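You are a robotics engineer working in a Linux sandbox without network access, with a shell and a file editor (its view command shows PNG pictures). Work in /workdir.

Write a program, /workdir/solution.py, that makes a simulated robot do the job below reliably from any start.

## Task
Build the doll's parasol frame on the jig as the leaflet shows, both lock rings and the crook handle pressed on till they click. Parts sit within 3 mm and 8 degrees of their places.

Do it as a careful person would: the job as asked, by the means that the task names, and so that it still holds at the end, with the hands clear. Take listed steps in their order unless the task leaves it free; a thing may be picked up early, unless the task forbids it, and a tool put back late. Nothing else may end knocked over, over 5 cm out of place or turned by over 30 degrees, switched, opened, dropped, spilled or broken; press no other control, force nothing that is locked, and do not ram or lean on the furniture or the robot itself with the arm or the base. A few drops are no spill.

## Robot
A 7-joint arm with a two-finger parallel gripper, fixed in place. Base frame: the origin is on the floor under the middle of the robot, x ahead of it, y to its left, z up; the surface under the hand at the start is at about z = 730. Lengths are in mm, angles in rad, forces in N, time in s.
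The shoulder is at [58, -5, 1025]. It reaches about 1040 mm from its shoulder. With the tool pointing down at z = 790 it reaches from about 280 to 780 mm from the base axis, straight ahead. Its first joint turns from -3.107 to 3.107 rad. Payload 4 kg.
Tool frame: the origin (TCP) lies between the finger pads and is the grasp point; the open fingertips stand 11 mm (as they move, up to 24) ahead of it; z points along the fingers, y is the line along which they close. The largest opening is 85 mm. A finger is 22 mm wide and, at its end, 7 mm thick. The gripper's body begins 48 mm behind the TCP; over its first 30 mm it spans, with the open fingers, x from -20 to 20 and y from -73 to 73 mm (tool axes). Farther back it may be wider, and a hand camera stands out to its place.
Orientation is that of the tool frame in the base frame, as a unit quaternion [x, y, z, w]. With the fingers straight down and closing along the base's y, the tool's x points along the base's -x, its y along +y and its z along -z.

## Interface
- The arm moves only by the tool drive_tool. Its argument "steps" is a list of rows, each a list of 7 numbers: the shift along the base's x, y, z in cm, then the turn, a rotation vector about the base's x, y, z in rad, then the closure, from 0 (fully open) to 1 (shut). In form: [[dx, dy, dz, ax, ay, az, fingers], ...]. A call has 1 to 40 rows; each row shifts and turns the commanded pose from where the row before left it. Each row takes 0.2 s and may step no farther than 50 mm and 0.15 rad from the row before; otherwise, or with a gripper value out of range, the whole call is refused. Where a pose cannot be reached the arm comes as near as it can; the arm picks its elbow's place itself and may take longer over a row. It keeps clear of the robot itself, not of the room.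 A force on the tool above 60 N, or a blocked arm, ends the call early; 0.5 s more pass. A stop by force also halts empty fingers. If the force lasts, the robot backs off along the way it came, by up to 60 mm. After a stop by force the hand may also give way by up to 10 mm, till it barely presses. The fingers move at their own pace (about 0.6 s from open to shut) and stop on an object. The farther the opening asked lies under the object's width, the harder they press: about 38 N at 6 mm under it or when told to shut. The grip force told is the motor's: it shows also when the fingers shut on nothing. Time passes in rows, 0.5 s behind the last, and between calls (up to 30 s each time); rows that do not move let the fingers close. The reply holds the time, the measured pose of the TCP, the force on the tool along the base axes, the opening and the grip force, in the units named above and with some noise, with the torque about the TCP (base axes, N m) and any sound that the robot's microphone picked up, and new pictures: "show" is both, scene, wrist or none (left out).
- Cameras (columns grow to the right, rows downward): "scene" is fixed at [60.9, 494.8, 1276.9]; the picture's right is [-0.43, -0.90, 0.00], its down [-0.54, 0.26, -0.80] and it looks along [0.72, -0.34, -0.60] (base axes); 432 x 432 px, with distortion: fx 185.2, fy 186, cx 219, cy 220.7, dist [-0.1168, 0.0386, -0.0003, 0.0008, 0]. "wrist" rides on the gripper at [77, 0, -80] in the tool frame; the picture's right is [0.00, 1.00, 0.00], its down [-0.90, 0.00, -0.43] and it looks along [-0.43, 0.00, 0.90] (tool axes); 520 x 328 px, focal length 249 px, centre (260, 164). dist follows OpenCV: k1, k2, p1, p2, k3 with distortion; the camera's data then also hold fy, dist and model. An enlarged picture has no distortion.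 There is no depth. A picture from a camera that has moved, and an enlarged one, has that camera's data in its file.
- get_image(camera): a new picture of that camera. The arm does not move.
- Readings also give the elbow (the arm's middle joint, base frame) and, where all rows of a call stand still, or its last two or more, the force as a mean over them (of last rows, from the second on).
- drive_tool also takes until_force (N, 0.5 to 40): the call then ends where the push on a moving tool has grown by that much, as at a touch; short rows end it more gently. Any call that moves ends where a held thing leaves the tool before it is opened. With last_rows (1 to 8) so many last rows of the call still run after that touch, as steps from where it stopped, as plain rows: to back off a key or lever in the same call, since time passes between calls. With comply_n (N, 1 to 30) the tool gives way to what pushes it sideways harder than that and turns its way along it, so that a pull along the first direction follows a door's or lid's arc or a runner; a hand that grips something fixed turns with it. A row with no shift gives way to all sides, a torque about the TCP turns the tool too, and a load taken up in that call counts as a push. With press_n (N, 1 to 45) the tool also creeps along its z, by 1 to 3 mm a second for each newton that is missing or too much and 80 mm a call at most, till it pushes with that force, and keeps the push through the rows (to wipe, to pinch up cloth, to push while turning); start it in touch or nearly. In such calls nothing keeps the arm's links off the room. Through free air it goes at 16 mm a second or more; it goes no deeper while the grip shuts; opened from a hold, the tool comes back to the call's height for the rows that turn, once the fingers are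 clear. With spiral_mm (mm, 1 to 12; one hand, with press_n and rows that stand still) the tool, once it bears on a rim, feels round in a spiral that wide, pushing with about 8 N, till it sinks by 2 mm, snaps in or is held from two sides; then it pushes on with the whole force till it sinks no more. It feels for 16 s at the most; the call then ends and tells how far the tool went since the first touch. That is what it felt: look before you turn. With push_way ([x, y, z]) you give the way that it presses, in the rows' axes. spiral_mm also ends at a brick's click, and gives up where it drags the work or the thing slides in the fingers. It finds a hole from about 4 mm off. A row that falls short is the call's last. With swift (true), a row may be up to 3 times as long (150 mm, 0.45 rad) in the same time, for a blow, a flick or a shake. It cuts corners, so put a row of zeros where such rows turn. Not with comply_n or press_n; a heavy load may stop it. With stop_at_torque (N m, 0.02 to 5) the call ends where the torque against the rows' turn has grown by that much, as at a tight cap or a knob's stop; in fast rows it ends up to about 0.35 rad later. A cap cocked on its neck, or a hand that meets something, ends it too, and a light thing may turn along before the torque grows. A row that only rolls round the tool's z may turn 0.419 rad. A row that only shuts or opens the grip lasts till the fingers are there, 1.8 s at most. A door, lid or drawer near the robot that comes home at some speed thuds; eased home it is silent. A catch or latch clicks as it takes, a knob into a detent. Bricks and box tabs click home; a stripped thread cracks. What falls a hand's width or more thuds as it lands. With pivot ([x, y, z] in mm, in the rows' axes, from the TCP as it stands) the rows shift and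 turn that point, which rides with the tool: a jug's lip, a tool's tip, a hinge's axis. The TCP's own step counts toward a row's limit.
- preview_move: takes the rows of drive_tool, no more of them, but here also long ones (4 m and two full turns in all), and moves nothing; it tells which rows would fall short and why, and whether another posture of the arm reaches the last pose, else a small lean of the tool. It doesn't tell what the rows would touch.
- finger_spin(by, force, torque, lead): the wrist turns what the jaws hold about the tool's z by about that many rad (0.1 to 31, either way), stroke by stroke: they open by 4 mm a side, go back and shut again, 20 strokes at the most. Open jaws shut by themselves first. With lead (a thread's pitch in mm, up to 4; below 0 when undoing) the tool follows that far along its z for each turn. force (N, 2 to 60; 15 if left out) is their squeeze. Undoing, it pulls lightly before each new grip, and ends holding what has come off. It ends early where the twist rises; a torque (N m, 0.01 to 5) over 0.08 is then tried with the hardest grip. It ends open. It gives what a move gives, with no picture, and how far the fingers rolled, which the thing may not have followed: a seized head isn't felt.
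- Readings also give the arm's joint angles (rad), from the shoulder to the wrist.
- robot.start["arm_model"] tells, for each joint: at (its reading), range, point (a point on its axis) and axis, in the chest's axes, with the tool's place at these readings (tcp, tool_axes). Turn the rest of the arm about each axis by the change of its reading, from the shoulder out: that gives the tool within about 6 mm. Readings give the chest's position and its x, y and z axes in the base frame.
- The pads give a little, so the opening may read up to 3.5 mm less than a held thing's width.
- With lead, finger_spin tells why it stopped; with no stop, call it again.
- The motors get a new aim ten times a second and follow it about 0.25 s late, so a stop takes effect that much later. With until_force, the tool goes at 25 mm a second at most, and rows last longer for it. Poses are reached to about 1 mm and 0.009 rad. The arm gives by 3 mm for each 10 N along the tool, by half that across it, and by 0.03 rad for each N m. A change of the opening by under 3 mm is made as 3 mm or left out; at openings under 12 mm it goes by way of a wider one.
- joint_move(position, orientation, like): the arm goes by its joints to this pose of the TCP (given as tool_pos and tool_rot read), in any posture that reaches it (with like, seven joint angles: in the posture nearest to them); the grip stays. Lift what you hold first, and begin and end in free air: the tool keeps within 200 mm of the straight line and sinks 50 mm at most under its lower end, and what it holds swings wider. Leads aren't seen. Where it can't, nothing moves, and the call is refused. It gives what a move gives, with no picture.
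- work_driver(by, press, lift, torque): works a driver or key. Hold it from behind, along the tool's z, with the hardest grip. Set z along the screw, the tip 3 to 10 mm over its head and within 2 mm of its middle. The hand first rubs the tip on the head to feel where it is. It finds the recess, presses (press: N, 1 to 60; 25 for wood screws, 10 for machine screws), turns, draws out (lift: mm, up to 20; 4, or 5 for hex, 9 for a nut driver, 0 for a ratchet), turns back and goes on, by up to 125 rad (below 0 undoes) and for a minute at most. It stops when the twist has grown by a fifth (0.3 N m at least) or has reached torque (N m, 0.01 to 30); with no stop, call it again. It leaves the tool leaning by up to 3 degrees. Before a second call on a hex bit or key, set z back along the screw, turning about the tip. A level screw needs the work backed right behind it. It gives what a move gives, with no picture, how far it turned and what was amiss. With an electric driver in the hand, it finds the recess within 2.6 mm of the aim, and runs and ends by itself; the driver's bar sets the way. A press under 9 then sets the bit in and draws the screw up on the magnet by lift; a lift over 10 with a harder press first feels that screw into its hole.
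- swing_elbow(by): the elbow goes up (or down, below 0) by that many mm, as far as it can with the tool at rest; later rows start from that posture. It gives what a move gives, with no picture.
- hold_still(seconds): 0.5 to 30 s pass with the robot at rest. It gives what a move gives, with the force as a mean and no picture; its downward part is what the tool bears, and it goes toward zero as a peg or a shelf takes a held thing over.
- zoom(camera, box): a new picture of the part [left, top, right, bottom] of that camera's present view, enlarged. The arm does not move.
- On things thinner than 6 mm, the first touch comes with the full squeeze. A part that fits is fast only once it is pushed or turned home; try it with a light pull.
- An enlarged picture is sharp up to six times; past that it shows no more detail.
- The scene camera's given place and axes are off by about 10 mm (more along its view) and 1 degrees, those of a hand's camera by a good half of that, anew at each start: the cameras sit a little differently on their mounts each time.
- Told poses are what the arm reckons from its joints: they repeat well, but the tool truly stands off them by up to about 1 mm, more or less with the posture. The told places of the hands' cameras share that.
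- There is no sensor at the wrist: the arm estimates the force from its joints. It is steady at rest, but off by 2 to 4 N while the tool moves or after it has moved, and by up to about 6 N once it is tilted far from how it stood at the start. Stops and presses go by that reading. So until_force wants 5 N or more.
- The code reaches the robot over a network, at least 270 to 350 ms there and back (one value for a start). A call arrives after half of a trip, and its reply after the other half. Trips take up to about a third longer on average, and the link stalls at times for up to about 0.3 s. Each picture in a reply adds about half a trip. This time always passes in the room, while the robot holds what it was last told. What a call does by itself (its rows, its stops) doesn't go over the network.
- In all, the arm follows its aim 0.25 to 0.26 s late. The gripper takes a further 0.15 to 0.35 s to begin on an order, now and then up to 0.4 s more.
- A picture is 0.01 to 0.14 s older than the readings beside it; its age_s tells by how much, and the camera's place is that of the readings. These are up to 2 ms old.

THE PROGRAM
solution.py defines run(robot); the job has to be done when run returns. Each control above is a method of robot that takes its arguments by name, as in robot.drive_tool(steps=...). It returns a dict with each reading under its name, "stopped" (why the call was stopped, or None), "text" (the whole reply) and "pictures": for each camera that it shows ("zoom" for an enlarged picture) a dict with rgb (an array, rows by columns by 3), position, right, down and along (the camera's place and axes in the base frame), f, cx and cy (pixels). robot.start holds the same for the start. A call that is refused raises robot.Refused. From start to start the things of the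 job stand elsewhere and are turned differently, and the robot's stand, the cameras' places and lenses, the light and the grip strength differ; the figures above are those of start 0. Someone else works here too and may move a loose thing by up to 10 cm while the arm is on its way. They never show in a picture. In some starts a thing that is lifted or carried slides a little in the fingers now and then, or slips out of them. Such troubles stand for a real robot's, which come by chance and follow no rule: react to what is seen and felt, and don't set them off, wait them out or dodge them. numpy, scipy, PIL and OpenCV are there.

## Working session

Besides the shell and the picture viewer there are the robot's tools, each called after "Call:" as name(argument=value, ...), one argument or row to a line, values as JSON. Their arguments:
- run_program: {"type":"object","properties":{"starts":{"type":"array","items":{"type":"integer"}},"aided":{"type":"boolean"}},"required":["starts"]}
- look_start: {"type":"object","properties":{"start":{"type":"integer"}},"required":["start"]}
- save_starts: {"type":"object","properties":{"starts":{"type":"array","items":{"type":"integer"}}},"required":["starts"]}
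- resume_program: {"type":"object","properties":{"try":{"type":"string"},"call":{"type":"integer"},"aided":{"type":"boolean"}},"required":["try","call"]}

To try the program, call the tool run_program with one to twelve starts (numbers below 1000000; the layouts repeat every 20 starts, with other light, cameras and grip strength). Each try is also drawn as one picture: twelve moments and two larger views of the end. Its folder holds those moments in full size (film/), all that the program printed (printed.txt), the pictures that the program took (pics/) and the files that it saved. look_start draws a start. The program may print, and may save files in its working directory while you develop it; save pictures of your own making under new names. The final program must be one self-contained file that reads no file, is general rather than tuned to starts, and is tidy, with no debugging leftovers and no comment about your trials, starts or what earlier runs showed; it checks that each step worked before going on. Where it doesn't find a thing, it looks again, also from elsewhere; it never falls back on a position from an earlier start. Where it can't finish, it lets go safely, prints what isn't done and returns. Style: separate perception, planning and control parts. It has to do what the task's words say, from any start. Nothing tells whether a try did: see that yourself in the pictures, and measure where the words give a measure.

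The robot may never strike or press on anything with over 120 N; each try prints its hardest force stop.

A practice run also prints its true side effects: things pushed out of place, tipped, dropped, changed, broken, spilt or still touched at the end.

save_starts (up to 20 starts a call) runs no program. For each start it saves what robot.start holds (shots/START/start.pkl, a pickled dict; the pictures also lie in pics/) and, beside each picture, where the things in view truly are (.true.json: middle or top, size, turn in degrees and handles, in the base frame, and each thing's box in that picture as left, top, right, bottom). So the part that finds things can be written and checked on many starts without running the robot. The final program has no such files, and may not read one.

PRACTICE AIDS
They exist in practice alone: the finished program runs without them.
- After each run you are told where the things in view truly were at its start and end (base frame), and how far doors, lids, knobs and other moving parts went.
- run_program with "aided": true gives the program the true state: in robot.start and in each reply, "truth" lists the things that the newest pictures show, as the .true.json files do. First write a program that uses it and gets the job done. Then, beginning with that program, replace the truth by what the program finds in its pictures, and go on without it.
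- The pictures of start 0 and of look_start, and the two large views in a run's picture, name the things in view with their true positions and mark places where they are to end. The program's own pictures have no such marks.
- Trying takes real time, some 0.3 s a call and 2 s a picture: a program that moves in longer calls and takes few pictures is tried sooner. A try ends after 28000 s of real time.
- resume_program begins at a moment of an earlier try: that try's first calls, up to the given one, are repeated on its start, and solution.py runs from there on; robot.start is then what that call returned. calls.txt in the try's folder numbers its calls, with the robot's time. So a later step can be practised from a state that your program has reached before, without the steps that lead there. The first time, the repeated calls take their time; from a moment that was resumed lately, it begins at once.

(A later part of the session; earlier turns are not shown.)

```bash
cd /workdir && cat src/00_geometry.py src/10_models.py
```

```text
"""Builds the doll's parasol frame on its jig.

The file has five parts: geometry, models of the things, perception, planning and control;
the job at its end puts them together. Lengths are in mm, angles in rad, forces in N.
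Poses are 4 x 4 matrices in the base frame unless their name says otherwise.
"""
import contextlib
import functools
import itertools
from dataclasses import dataclass, field, replace

import cv2
import numpy as np
from scipy.ndimage import map_coordinates
from scipy.spatial import ConvexHull
from scipy.spatial.transform import Rotation

# ======================================================================================
# Geometry
# ======================================================================================

DEG = np.pi / 180
SIXTH = np.pi / 3
UP = np.array([0.0, 0.0, 1.0])


def shift(x=0.0, y=0.0, z=0.0):
    pose = np.eye(4)
    pose[:3, 3] = x, y, z
    return pose


def turn(vector):
    pose = np.eye(4)
    pose[:3, :3] = cv2.Rodrigues(np.asarray(vector, float))[0]
    return pose


def turn_x(angle):
    return turn([angle, 0, 0])


def turn_y(angle):
    return turn([0, angle, 0])


def turn_z(angle):
    return turn([0, 0, angle])


def inverse(pose):
    result = np.eye(4)
    result[:3, :3] = pose[:3, :3].T
    result[:3, 3] = -pose[:3, :3].T @ pose[:3, 3]
    return result


def apply(pose, points):
    return np.asarray(points, float) @ pose[:3, :3].T + pose[:3, 3]


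def rotation_vector(matrix):
    return Rotation.from_matrix(matrix[:3, :3]).as_rotvec()


def nudged(pose, twist):
    """The pose moved along and turned about its own axes."""
    return pose @ shift(*twist[:3]) @ turn(twist[3:])


def twist_between(start, end):
    step = inverse(start) @ end
    return np.r_[step[:3, 3], rotation_vector(step)]


def gap(first, second):
    """Distance and angle between two poses."""
    twist = twist_between(first, second)
    return norm(twist[:3]), norm(twist[3:])


def raised(pose, height):
    return shift(z=height) @ pose


def norm(vectors):
    return np.linalg.norm(vectors, axis=-1)


def unit(vectors):
    return vectors / np.maximum(norm(vectors), 1e-9)[..., None]


def wrap(angle, period=2 * np.pi):
    return (angle + period / 2) % period - period / 2


def bearing(vector):
    return np.arctan2(vector[1], vector[0])


def heading(angle):
    return np.array([np.cos(angle), np.sin(angle), 0.0])


def yaw_of(pose):
    return bearing(pose[:3, 0])


def tilt_of(pose):
    return np.arccos(np.clip(pose[2, 2], -1, 1))


def level_pose(place, yaw):
    return shift(*place) @ turn_z(yaw)


def swing(start, end):
    """The shortest turn that takes one direction to another."""
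    axis = np.cross(start, end)
    if norm(axis) < 1e-9:
        axis = 1e-12 * np.cross(start, [0.6, 0.64, 0.48])
    return turn(axis / norm(axis) * np.arctan2(norm(axis), start @ end))


def circle(radius, z=0.0, count=48, phase=0.0):
    angles = phase + np.arange(count) * 2 * np.pi / count
    return np.c_[radius * np.cos(angles), radius * np.sin(angles), np.full(count, z)]


def rounded(corners, radius, steps=4):
    """A convex counter-clockwise outline with its corners rounded."""
    corners, outline = np.asarray(corners, float), []
    for before, corner, after in zip(np.roll(corners, 1, 0), corners, np.roll(corners, -1, 0)):
        first = bearing(corner - before) - np.pi / 2
        sweep = wrap(bearing(after - corner) - np.pi / 2 - first)
        centre = corner - heading(first + sweep / 2)[:2] * radius / np.cos(sweep / 2)
        outline += [centre + radius * heading(first + sweep * k / steps)[:2] for k in range(steps + 1)]
    return np.array(outline)


def rectangle(half_x, half_y):
    return np.array([[half_x, -half_y], [half_x, half_y], [-half_x, half_y], [-half_x, -half_y]], float)


def zero_line(grid, values):
    """The segments along which a value, given at the points of a grid, is zero."""
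    both = np.dstack([grid, values + 1e-9])
    starts = np.stack([both[:-1, :-1], both[:-1, 1:], both[1:, 1:], both[1:, :-1]], 2).reshape(-1, 4, 4)
    ends = np.roll(starts, -1, 1)
    crossed = starts[..., 3] * ends[..., 3] < 0
    starts, ends = starts[crossed], ends[crossed]
    return (starts + (ends - starts) * starts[:, 3:] / (starts[:, 3:] - ends[:, 3:]))[:, :3].reshape(-1, 2, 3)


class Shape:
    """A rigid thing: its sharp edges, its round sides and the convex solids that fill it."""

    def __init__(self):
        self.edges = np.zeros((0, 2, 3))
        self.barrels = np.zeros((0, 8))
        self.bends = []
        self.solids = []
        self._packed = None

    def loop(self, points):
        self.edges = np.concatenate([self.edges, np.stack([points, np.roll(points, -1, 0)], 1)])
        return self

    def solid(self, points, edges=True):
        """Adds the convex hull of the points."""
        points = np.asarray(points, float)
        hull = ConvexHull(points)
        _, distinct = np.unique(np.round(hull.equations, 3) + 0.0, axis=0, return_index=True)
        self.solids.append((hull.equations[distinct], points[hull.vertices]))
        if edges:
            pairs = {tuple(sorted(np.delete(face, k)))
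                     for face, plane, neighbours in zip(hull.simplices, hull.equations, hull.neighbors)
                     for k, other in enumerate(neighbours) if plane[:3] @ hull.equations[other, :3] < 0.93}
            self.edges = np.concatenate([self.edges, points[np.array(sorted(pairs))]])
        return self

    def prism(self, outline, bottom, top, edges=True):
        return self.solid([[x, y, z] for z in (bottom, top) for x, y in np.asarray(outline)[:, :2]], edges)

    def box(self, xs, ys, zs, edges=True):
        return self.solid(list(itertools.product(xs, ys, zs)), edges)

    def barrel(self, start, end, radius, end_radius=None):
        """Adds a round side, whose outline depends on where it is seen from."""
        row = np.r_[start, end, radius, radius if end_radius is None else end_radius]
        self.barrels = np.vstack([self.barrels, row])
        return self

    def bend(self, sections, radius):
        """Adds a bent tube through the origins of these poses, along their z axes."""
        rings = np.array([apply(pose, circle(radius, 0, 24)[np.arange(25) % 24]) for pose in sections])
        self.bends.append((rings, np.array(sections)[:, None, :3, 3]))
        for start, end in zip(sections[::2], sections[2::2]):
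            self.solid(np.vstack([apply(pose, circle(radius - 0.2, 0, 8)) for pose in (start, end)]), False)
        return self

    def turned(self, profile, bore=()):
        """Adds a body of revolution about z; profile and bore list (radius, z) from below."""
        for radius, z in (*profile, *bore):
            self.loop(circle(radius, z))
        for (r0, z0), (r1, z1) in zip(profile, profile[1:]):
            if z1 - z0 > 2:
                self.barrel([0, 0, z0], [0, 0, z1], r0, r1)
        if not bore:
            return self.solid(np.vstack([circle(r, z, 12) for r, z in profile]), False)
        for k in range(8):
            ring = [circle(r, z, 16)[[2 * k, 2 * k + 1, (2 * k + 2) % 16]] for r, z in profile]
            ring += [circle(r / np.cos(np.pi / 8), z, 8)[[k, (k + 1) % 8]] for r, z in bore]
            self.solid(np.vstack(ring), False)
        return self

    def add(self, other, pose):
        self.edges = np.concatenate([self.edges, apply(pose, other.edges)])
        ends = [apply(pose, other.barrels[:, k:k + 3]) for k in (0, 3)]
        self.barrels = np.vstack([self.barrels, np.c_[ends[0], ends[1], other.barrels[:, 6:]]])
        self.bends += [(apply(pose, rings), apply(pose, spine)) for rings, spine in other.bends]
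        self.solids += [(planes @ inverse(pose), apply(pose, corners)) for planes, corners in other.solids]
        return self

    def outline(self, eye):
        """All edges, with the sides of the barrels and the bends as they are seen from the eye."""
        start, end, radii = self.barrels[:, :3], self.barrels[:, 3:6], self.barrels[:, 6:]
        axis = unit(end - start)
        towards = eye - start
        towards = towards - axis * np.sum(towards * axis, 1, keepdims=True)
        cosine = np.minimum(radii[:, 0] / np.maximum(norm(towards), 1e-6), 1)[:, None]
        front, side = unit(towards) * cosine, np.cross(axis, unit(towards)) * np.sqrt(1 - cosine ** 2)
        sides = [np.stack([start + out * radii[:, :1], end + out * radii[:, 1:]], 1)
                 for out in (front + side, front - side)]
        contours = [zero_line(rings, np.sum((rings - spine) * (eye - rings), 2)) for rings, spine in self.bends]
        return np.concatenate([self.edges, *sides, *contours])

    @property
    def corners(self):
        return np.vstack([corners for _, corners in self.solids])

    @property
    def spheres(self):
        """Middles and radii of spheres round the solids."""
        if self._packed is None:
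            middles = np.array([(c.min(0) + c.max(0)) / 2 for _, c in self.solids])
            self._packed = middles, np.array([norm(c - m).max() for (_, c), m in zip(self.solids, middles)])
        return self._packed

    def hides(self, points, eye, margin=-0.12):
        """Which of the points this shape, grown by the margin, hides from the eye."""
        hidden = np.zeros(len(points), bool)
        if not self.solids or not len(points):
            return hidden
        rays = eye - points
        middles, radii = self.spheres
        offsets = middles[:, None] - points
        along = np.clip(np.sum(offsets * rays, 2) / np.sum(rays * rays, 1), 0, 1)
        near = norm(offsets - along[..., None] * rays) < radii[:, None] + max(margin, 0)
        for k in np.flatnonzero(near.any(1)):
            which = np.flatnonzero(near[k] & ~hidden)
            planes = self.solids[k][0]
            height = points[which] @ planes[:, :3].T + planes[:, 3] - margin
            rate = rays[which] @ planes[:, :3].T
            crossing = -height / np.where(np.abs(rate) < 1e-9, 1e-9, rate)
            enter = np.where(rate <= -1e-9, crossing, 0).max(1, initial=0)
            leave = np.where(rate > -1e-9, crossing, 1).min(1, initial=1)
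            hidden[which] = enter < leave
        return hidden

    def clearance(self, points, limit):
        """For each point, a lower bound of its distance from the shape, up to the limit."""
        result = np.full(len(points), float(limit))
        middles, radii = self.spheres
        near = norm(middles[:, None] - points) < radii[:, None] + limit
        for k in np.flatnonzero(near.any(1)):
            planes, which = self.solids[k][0], np.flatnonzero(near[k])
            result[which] = np.minimum(result[which], (points[which] @ planes[:, :3].T + planes[:, 3]).max(1))
        return result


# ======================================================================================
# Models of the things and of the hand
# ======================================================================================

TABLE_Z = 730.0
SLAB_TOP = 12.0
LANES = (-85, -51, -17, 17, 51, 85)
STICK_TOP = 200.0
PIN_RADIUS = 16.1
MAX_OPENING = 85.0


def jig_shape():
    """Origin under the stick on the table, x towards a fork."""
    jig = Shape().prism(rounded(circle(165, 0, 6)[:, :2], 20), 0, 16)
    jig.turned([(49.9, 16), (49.9, 26), (47.9, 28)]).turned([(9.5, 28), (9.5, 34)])
    jig.solid(np.vstack([circle(r, z, 6, SIXTH / 2) for r, z in ((5.2, 34), (5.2, 168), (4.2, 170))]))
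    jig.turned([(3.03, 170), (3.03, 198.85), (1.9, STICK_TOP)])
    fork = Shape().box((128, 140), (-11, 11), (16, 40))
    for side in (1, -1):
        fork.solid([(x, side * y, z) for x in (128, 140) for y, z in ((3.1, 40), (11, 40), (11, 49), (5.7, 49))])
    for k in range(6):
        jig.add(fork, turn_z(k * SIXTH))
    return jig


def hub_shape(top):
    """The notch or the runner: origin in the middle of the underside, x along a slot."""
    mirror = turn_z(SIXTH) @ np.diag([1, -1, 1, 1.0])
    ridge = heading(SIXTH / 2)

    def both_sides(points):
        return np.vstack([points, apply(mirror, points)])

    def at(radius, z):
        return radius * ridge + [0, 0, z]

    sector = Shape().solid(both_sides([(x, 3.17, z) for x in (9.2, 25.03) for z in (0, 9)]
                                      + [at(25.45, 0), at(25.45, 9)]), False)
    lip = Shape().solid([(x, 3.17, z) for x in (19.2, 25.03) for z in (9, 12)] + [(20.15, 4.36, 14.5), (24.7, 4.36, 14.5)]
                        + [at(22.17, 9), at(22.17, 12), at(23.27, 14.5), at(25.45, 9), at(25.45, 14.5)], False)
    lines = [[(10, 3.17, 0), (25.03, 3.17, 0), at(25.45, 0), at(25.45, 14.5), (24.7, 4.36, 14.5), (20.15, 4.36, 14.5),
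              at(23.27, 14.5)],
             [(25.03, 3.17, 0), (25.03, 3.17, 12), (24.7, 4.36, 14.5)],
             [(10, 3.17, 9), (19.2, 3.17, 9), at(22.17, 9)],
             [(19.2, 3.17, 9), (19.2, 3.17, 12), (25.03, 3.17, 12)],
             [(19.2, 3.17, 12), (20.15, 4.36, 14.5)]]
    lip.edges = np.array([pair for line in lines for pair in zip(line, line[1:])], float)
    sector.add(lip, np.eye(4)).add(lip, mirror)
    hub = Shape().turned([(10.5, 0), (10.5, top - 1), (9.5, top)])
    hub.loop(circle(5.48, top, 6, SIXTH / 2)).loop(circle(5.48, 0, 6, SIXTH / 2))
    for k in range(6):
        hub.add(sector, turn_z(k * SIXTH))
    return hub


def tube_shape(radius, height, bevel, bore, lead_in):
    """A ring that is the same either way up: origin in the middle of the underside."""
    return Shape().turned([(radius - bevel, 0), (radius, bevel), (radius, height - bevel), (radius - bevel, height)],
                          [(bore + lead_in, 0), (bore, lead_in), (bore, height - lead_in), (bore + lead_in, height)])


def cup_shape():
    """Origin in the middle of the open underside."""
    cup = Shape().turned([(14.6, 0), (15, 0.4), (15, 9.3), (15, 11.75), (14.05, 13)], [(12.45, 0), (12.45, 10)])
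    return cup.loop(circle(3.35, 13)).loop(circle(3.85, 10)).solid(np.vstack([circle(13.9, z, 12) for z in (10, 13)]), False)


def crook_shape():
    """Origin in the middle of the socket's mouth, the hook towards x."""
    sections = [shift(18, 0, 41) @ turn_y(angle) @ shift(-18) for angle in np.linspace(0, 3.45, 25)]
    crook = Shape().turned([(6.5, 0), (6.5, 16.6), (6.5, 41.1)]).bend(sections, 6.4)
    return crook.loop(apply(sections[-1], circle(6.4)))


def rod_shape(near, far, half_width, half_height, bevel):
    """A rib's or stretcher's bar and cross pin: origin in the pin, x along the bar."""
    profile = [(x, side * z) for side in (1, -1) for x, z in (
        (near, half_height - bevel), (near + bevel, half_height), (far - bevel, half_height), (far, half_height - bevel))]
    rod = Shape().solid([(x, y, z) for x, z in profile for y in (-half_width, half_width)])
    return rod.add(Shape().turned([(1.5, -6.2), (1.5, 6.2)]), turn_x(np.pi / 2))


def rib_shape():
    rib = rod_shape(-4, 148.7, 2.5, 3.85, 2.4)
    for side in (1, -1):
        section = ((2.5, -3), (3.85, -3), (5.87, 12.1), (4.55, 12.1), (2.5, 3.85))
        rib.solid([(x, side * y, z) for x in (63.85, 80) for y, z in section])
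    return rib


def slab_shape(half_x, half_y):
    return Shape().prism(rounded(rectangle(half_x, half_y), 8, 3), 0, SLAB_TOP)


def board_shape():
    """Origin under the middle, y from the hubs' pegs to the crook's socket."""
    board = slab_shape(85, 145)
    board.add(Shape().turned([(13.2, 12), (13.2, 26)], [(7.1, 12), (7.1, 26)]), shift(30, 105))
    board.add(Shape().turned([(21, 12), (21, 15)], [(15.8, 12), (15.8, 15)]), shift(42, 35))
    for x in (-42, 42):
        board.add(Shape().turned([(4, 12), (4, 21), (3, 22)]), shift(x, -105))
        board.add(Shape().turned([(14, 12), (14, 18)]).turned([(9.5, 18), (9.5, 23)]), shift(x, -35))
    board.add(Shape().turned([(4.5, 12), (4.5, 22)]), shift(-42, 35))
    return board.add(Shape().turned([(7, 12), (7, 16)]).turned([(2.5, 16), (2.5, 22)]), shift(-42, 105))


def rack_shape():
    """Origin under the middle, x along the rods from pin to tip."""
    rack = slab_shape(150, 107.5)
    for x in (-112, -68, -10, 105.3):
        rack.box((x - 4, x + 4), (-100, 100), (12, 22))
        for lane, side in itertools.product(LANES, (1, -1)):
            rack.box((x - 4, x + 4), (lane + side * 3.6, lane + side * 7.4), (22, 26))
    return rack


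def leaflet_shape():
    """Origin in the middle of the sheet's lower edge, x towards its back."""
    sheet = np.array([[0, -210, 0], [145, -210, 265], [145, 210, 265], [0, 210, 0]], float)
    return Shape().loop(sheet).solid(np.vstack([sheet, [[193, -210, 0], [193, 210, 0]]]), False)


def fingertip(opening):
    """How far the fingertips stand ahead of the TCP."""
    return np.sqrt(57.15 ** 2 - (opening / 2 - 5.3) ** 2) - 32.45


@functools.cache
def pads_shape(opening):
    pads, tip, half = Shape(), fingertip(opening), opening / 2
    for side in (1, -1):
        pads.box((-11, 11), (side * half, side * (half + 6.6)), (tip - 37.5, tip))
        pads.box((-8, 8), (side * (half + 6), side * (half + 13.5)), (tip - 40, tip - 6), False)
    return pads


@functools.cache
def links_shape(opening):
    """The fingers behind their pads, the gripper's body and the wrist, in the tool frame."""
    hand, tip, half = Shape(), fingertip(opening), opening / 2
    for side in (1, -1):
        links = ((half, tip - 36), (half + 17, tip - 36), (half + 31, tip - 50), (62 + 0.13 * opening, -62 - 0.33 * opening),
                 (30, -100), (5, -80))
        hand.solid([(x, side * y, z) for x in (-19.5, 19.5) for y, z in links], False)
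    hand.box((-20, 20), (-25, 25), (-100, -48), False).box((-55, -30), (-18, 18), (-119, -81), False)
    return hand.solid(np.vstack([circle(r, z, 10) for r, z in ((39, -99), (39, -230), (50, -280), (50, -350))]), False)


@functools.cache
def bulk_shape(opening):
    """All of the hand but the pads, with its cameras."""
    hand = Shape().add(links_shape(opening), np.eye(4)).box((35, 82), (-46, 46), (-165, -130), False)
    bracket = ((84, -80), (99, -99), (80, -113), (60, -92), (37, -124), (37, -112))
    return hand.solid([(x, y, z) for y in (-16, 16) for x, z in bracket], False)


def tool_axes(side, lean=0.0):
    """The tool pointing down with its camera towards the bearing `side`, and leaning over to it."""
    return turn_z(side) @ turn_x(np.pi) @ turn_y(-lean)


@dataclass(eq=False)
class Body:
    """A shape at a pose. In a fit it may stray from that pose by `slack`, along and about its axes."""
    shape: Shape
    pose: np.ndarray
    slack: tuple = (0,) * 6
    in_hand: bool = False
    score: float = 0.0
    evidence: float = 0.0


@dataclass(eq=False)
class Grip:
    """The tool's pose in a part's frame. A part that is gripped askew may settle into another grip."""
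    pose: np.ndarray
    width: float
    cost: float
    play: float = 12.0
    settled: "Grip" = None

    @property
    def opening(self):
        return max(self.width + self.play, 12.5)

    def moved(self, before=np.eye(4), after=np.eye(4), cost=0.0):
        return Grip(before @ self.pose @ after, self.width, self.cost + cost, self.play,
                    self.settled and self.settled.moved(before, after))


def pinch(width, lean, x, z, cost, play=12.0):
    """The grip, closing along y, that has the pads' lowest corners at x and z."""
    pose = shift(x, 0, z) @ tool_axes(0, lean) @ shift(-11 if lean >= 0 else 11, 0, -fingertip(width))
    return Grip(pose, width, cost, play)


def round_grips(width, floor, top, cost=0.0):
    """Grips across a round side that reaches from floor to top; leaning ones let the stick pass the hand."""
    grips = []
    central = ((0, 11), (15, 6), (25, 2), (32, 1), (38, 1), (44, 1), (45, 3), (45, 8))
    for lean, x in (*central, (0, 18), (0, 4), (10, 15), (22, 14)):
        covered = top - floor - x * np.tan(lean * DEG)
        if covered > 3:
            grips.append(pinch(width, lean * DEG, x, floor, cost + 6 / covered + (lean / 40) ** 2 + 3 * ((lean, x) not in central)))
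    return grips


def side_grips(width, z, leans, cost):
    """Grips across a round side at z that keep the pads off a floor on which that side lies."""
    grips = []
    for lean in np.array(leans) * DEG:
        depth = min((width / 2 - 0.9 - 11 * abs(np.cos(lean))) / np.sin(lean), 6)
        grips.append(Grip(shift(z=z) @ tool_axes(0, lean) @ shift(z=depth - fingertip(width)), width, cost))
    return with_reversed(grips, 0.3)


def with_flipped(grips, height):
    """Adds the grips that take the part from its other end."""
    return grips + [grip.moved(shift(z=height) @ turn_x(np.pi), cost=1) for grip in grips]


def with_reversed(grips, cost):
    """Adds the same grips with the camera on the other side."""
    return grips + [grip.moved(after=turn_z(np.pi), cost=cost) for grip in grips]


def crook_grips():
    """Grips over the hook, and across the shaft from any side."""
    over = [pinch(13, lean * DEG, x, 33, abs(lean) / 30) for lean, x in ((0, 15), (15, 9), (-15, -7), (30, 3), (-30, -3))]
    over += [over[0].moved(shift(18, 0, 41) @ turn_y(angle * DEG) @ shift(-18, 0, -41), cost=4) for angle in (-90, -45, 45, 90)]
    slanting = [pinch(13, lean * DEG, 22 * np.cos(lean * DEG) - 5.6, 2, 2) for lean in (45, 52)]
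    across = with_reversed(slanting, 0.3) + side_grips(13, 13, (70, 90, 110), 4)
    return with_reversed(over, -0.3) + [grip.moved(turn_z(spin)) for grip in across for spin in np.arange(0, 360, 15) * DEG]


# Colours are ranges of brightness, hue (degrees, from yellow towards red) and chroma; see View.tint.
TABLE_TOP = ((-0.5, 0.2), (-53, -37), (0.12, 0.19))
WOOD = ((-1.0, 0.3), (28, 38), (0.33, 0.48))
BAMBOO = ((-0.9, 0.5), (15, 23), (0.32, 0.6))
BLUE = ((-0.8, 0.0), (-143, -127), (0.2, 0.35))
WHITE = ((0.2, 0.8), (-180, 180), (0, 0.07))
BLACK = ((-2.5, -0.7), (-180, 180), (0, 0.12))
GREEN = ((-1.7, -0.4), (-64, -44), (0.35, 0.85))
GOLD = ((-1.2, 0.5), (5, 18), (0.7, 1.8))
RED = ((-1.3, 0.0), (68, 96), (0.6, 1.4))
BROWN = ((-1.4, -0.45), (39, 60), (0.3, 0.7))


@dataclass(eq=False)
class Kind:
    """A kind of part. It looks the same after each of so many turns (0: after any), and perhaps flipped over.
    A view of it agrees with its model by `agreement` at least; see judge."""
    name: str
    shape: Shape
    colour: tuple
    grips: list
    turns: int = 1
    flip_height: float = None
    agreement: float = 0.68

    def twins(self):
        """The poses in which the part looks the same."""
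        count = self.turns or 24
        flips = [np.eye(4)] + ([] if self.flip_height is None else [shift(z=self.flip_height) @ turn_x(np.pi)])
        return [flip @ turn_z(2 * np.pi * k / count) for flip in flips for k in range(count)]

    def middle(self):
        return (self.shape.corners.min(0) + self.shape.corners.max(0)) / 2

    def radius(self):
        return norm(self.shape.corners - self.middle).max()

    def paint(self):
        """The part's colours, each with points that show it and with its weight."""
        return [(self.colour, np.array([corners.mean(0) for _, corners in self.shape.solids]), 1.0)]

    @property
    def marks(self):
        """The points to look at."""
        return self.middle[None]

    def grips_at(self, pose):
        return self.grips

    def resting(self, pose):
        """The part turned as in the pose, with its middle over the origin and its lowest point at z = 0."""
        pose = shift(*-apply(pose, self.middle)) @ pose
        return raised(pose, -apply(pose, self.shape.corners)[:, 2].min())

    def lies(self):
        """The distinct ways in which the part may lie or lean."""
        ups, symmetries = [], np.array(self.twins)[:, :3, :3]
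        for tilt, spin in itertools.product(np.arange(0, 181, 15) * DEG, np.arange(0, 360, 15) * DEG):
            up = np.sin(tilt) * heading(spin) + np.cos(tilt) * UP
            if all((symmetries @ up @ other).max() < np.cos(9 * DEG) for other in ups):
                ups.append(up)
        return [pose for pose in (self.resting(swing(up, UP)) for up in ups) if apply(pose, self.middle)[2] < 35]


@dataclass(eq=False)
class Rod(Kind):
    """A rib or a stretcher: its bar's tip and section, where it is best gripped, at which leans, and its brass."""
    tip: float = 0.0
    section: tuple = ()
    holds: tuple = ()
    leans: tuple = ()
    brass: tuple = ()

    def paint(self):
        return [(self.colour, np.linspace([2, 0, 0], [self.tip - 2, 0, 0], 24), 0.7), (GOLD, np.array(self.brass), 0.3)]

    @property
    def marks(self):
        return np.array([[0, 0, 0], [self.tip, 0, 0]])

    def grips_at(self, pose):
        """Grips across the faces that are nearest to upright, with the pads flat on them or nearer to upright."""
        roll, grips = np.arctan2(-pose[2, 1], pose[2, 2]), []
        for quarter in range(4):
            askew = wrap(roll - quarter * np.pi / 2)
            shares = (0,) if abs(askew) < 3 * DEG else (0, 1) if abs(askew) < 14 * DEG else (0, 0.5, 1)
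            for share, x, lean, under in itertools.product(shares, self.holds, self.leans, (4, -0.9, -1.8)):
                if abs(askew) < 55 * DEG:
                    grips.append(self._grip(quarter, share * askew, x, lean * DEG, under))
        return with_reversed(grips, 1.5)

    def _grip(self, quarter, askew, x, lean, under):
        across, upright = self.section[::-1] if quarter % 2 else self.section
        cosine, sine = np.cos(askew), abs(np.sin(askew))
        cost = min(abs(x - self.holds[0]) / 20, 1.2) + 1.7 * max(-under, 0) + 5 * sine + (quarter % 2) * abs(lean) / 0.3
        flat = pinch(across, lean, x + np.copysign(11, lean), -(upright * cosine + across * sine) / 2 - under, cost,
                     7.0 if quarter % 2 else 12.0).moved(turn_x(quarter * np.pi / 2))
        return Grip(turn_x(askew) @ flat.pose, across * cosine + upright * sine, cost, flat.play, flat if askew else None)


PIN_ENDS = ((0, 4.6, 0), (0, -4.6, 0))
LYING = (60, 75, 90)
HUB_RIM_GRIPS = with_flipped(round_grips(50.1, 1.5, 12, 0.8) + side_grips(50.1, 7, LYING, 4), 14.5)
NOTCH = Kind("notch", hub_shape(24), BLACK, round_grips(21, 15.5, 23) + HUB_RIM_GRIPS, 6)
RUNNER = Kind("runner", hub_shape(44), GREEN, round_grips(21, 22, 43) + side_grips(21, 33, LYING, 4) + HUB_RIM_GRIPS, 6)
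RING = Kind("lock ring", tube_shape(25, 8, 1, 10.75, 1.4), WHITE, round_grips(50, 1.2, 7) + side_grips(50, 4, LYING, 4), 0, 8)
SLEEVE = Kind("sleeve", tube_shape(8.8, 22, 0.5, 5.35, 1.15), GOLD, round_grips(17.6, 4, 21.5) + side_grips(17.6, 13, LYING, 4), 0, 22)
CUP = Kind("tip cup", cup_shape(), GOLD,
           with_flipped(round_grips(30, 1.5, 12.5) + side_grips(30, 6.5, LYING, 4), 13) + round_grips(30, 4, 12.5), 0)
COLLAR = Kind("collar", tube_shape(8.95, 11, 2.2, 3.3, 1.05), RED, round_grips(17.8, 1.2, 8.8) + side_grips(17.8, 5.5, LYING, 4), 0, 11, 0.6)
CROOK = Kind("crook handle", crook_shape(), BROWN, crook_grips(), agreement=0.6)
RIB = Rod("rib", rib_shape(), BAMBOO, [], 1, None, 0.72, 148.7, (5, 7.7), (50, 44, 22, 100, 120, 141), (8, 4, 0, -12, -22, -32, -42),
          (*PIN_ENDS, *((x, y, 8.5) for x in (68, 76) for y in (-4.6, 4.6))))
STRETCHER = Rod("stretcher", rod_shape(-3, 86.2, 1.95, 2.9, 1.8), RED, [], 1, 0, 0.72, 86.2, (3.9, 5.8), (47, 43, 39, 20, 62, 79),
                (-20, -25, -15, -32, 0, 12), PIN_ENDS)


@dataclass(eq=False)
class Part(Body):
    kind: Kind = None
    stray: bool = False

    @property
    def middle(self):
        return apply(self.pose, self.kind.middle)


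@dataclass(eq=False)
class Fixture:
    """A thing that stands on the table: the level and the outline of its coloured patch, how many times that
    outline repeats in a turn, and the parts that the fixture holds at first."""
    name: str
    shape: Shape
    colour: tuple
    level: float
    patch: np.ndarray
    turns: int
    holds: list = field(default_factory=list)


JIG = Fixture("jig", jig_shape(), BLUE, 16, circle(165, 0, 6), 6)
LEAFLET = Fixture("leaflet", leaflet_shape(), WHITE, 0, np.c_[rectangle(15, 210) + [15, 0], np.zeros(4)], 1)
BOARD = Fixture("board", board_shape(), WOOD, SLAB_TOP, np.c_[rectangle(85, 145), np.zeros(4)], 2,
                [(RING, shift(-42, -35, 18)), (RING, shift(42, -35, 18)), (SLEEVE, shift(-42, 35, 12)),
                 (COLLAR, shift(-42, 105, 16)), (CROOK, shift(29.8, 105, 12.4) @ turn_y(3.7 * DEG))])
RACK = Fixture("rack", rack_shape(), WOOD, SLAB_TOP, np.c_[rectangle(150, 107.5), np.zeros(4)], 2,
               [(kind, shift(x, lane, z)) for kind, x, z in ((RIB, -25, 25.85), (STRETCHER, -132, 24.9)) for lane in LANES])
FIXTURES = (JIG, BOARD, RACK, LEAFLET)
```

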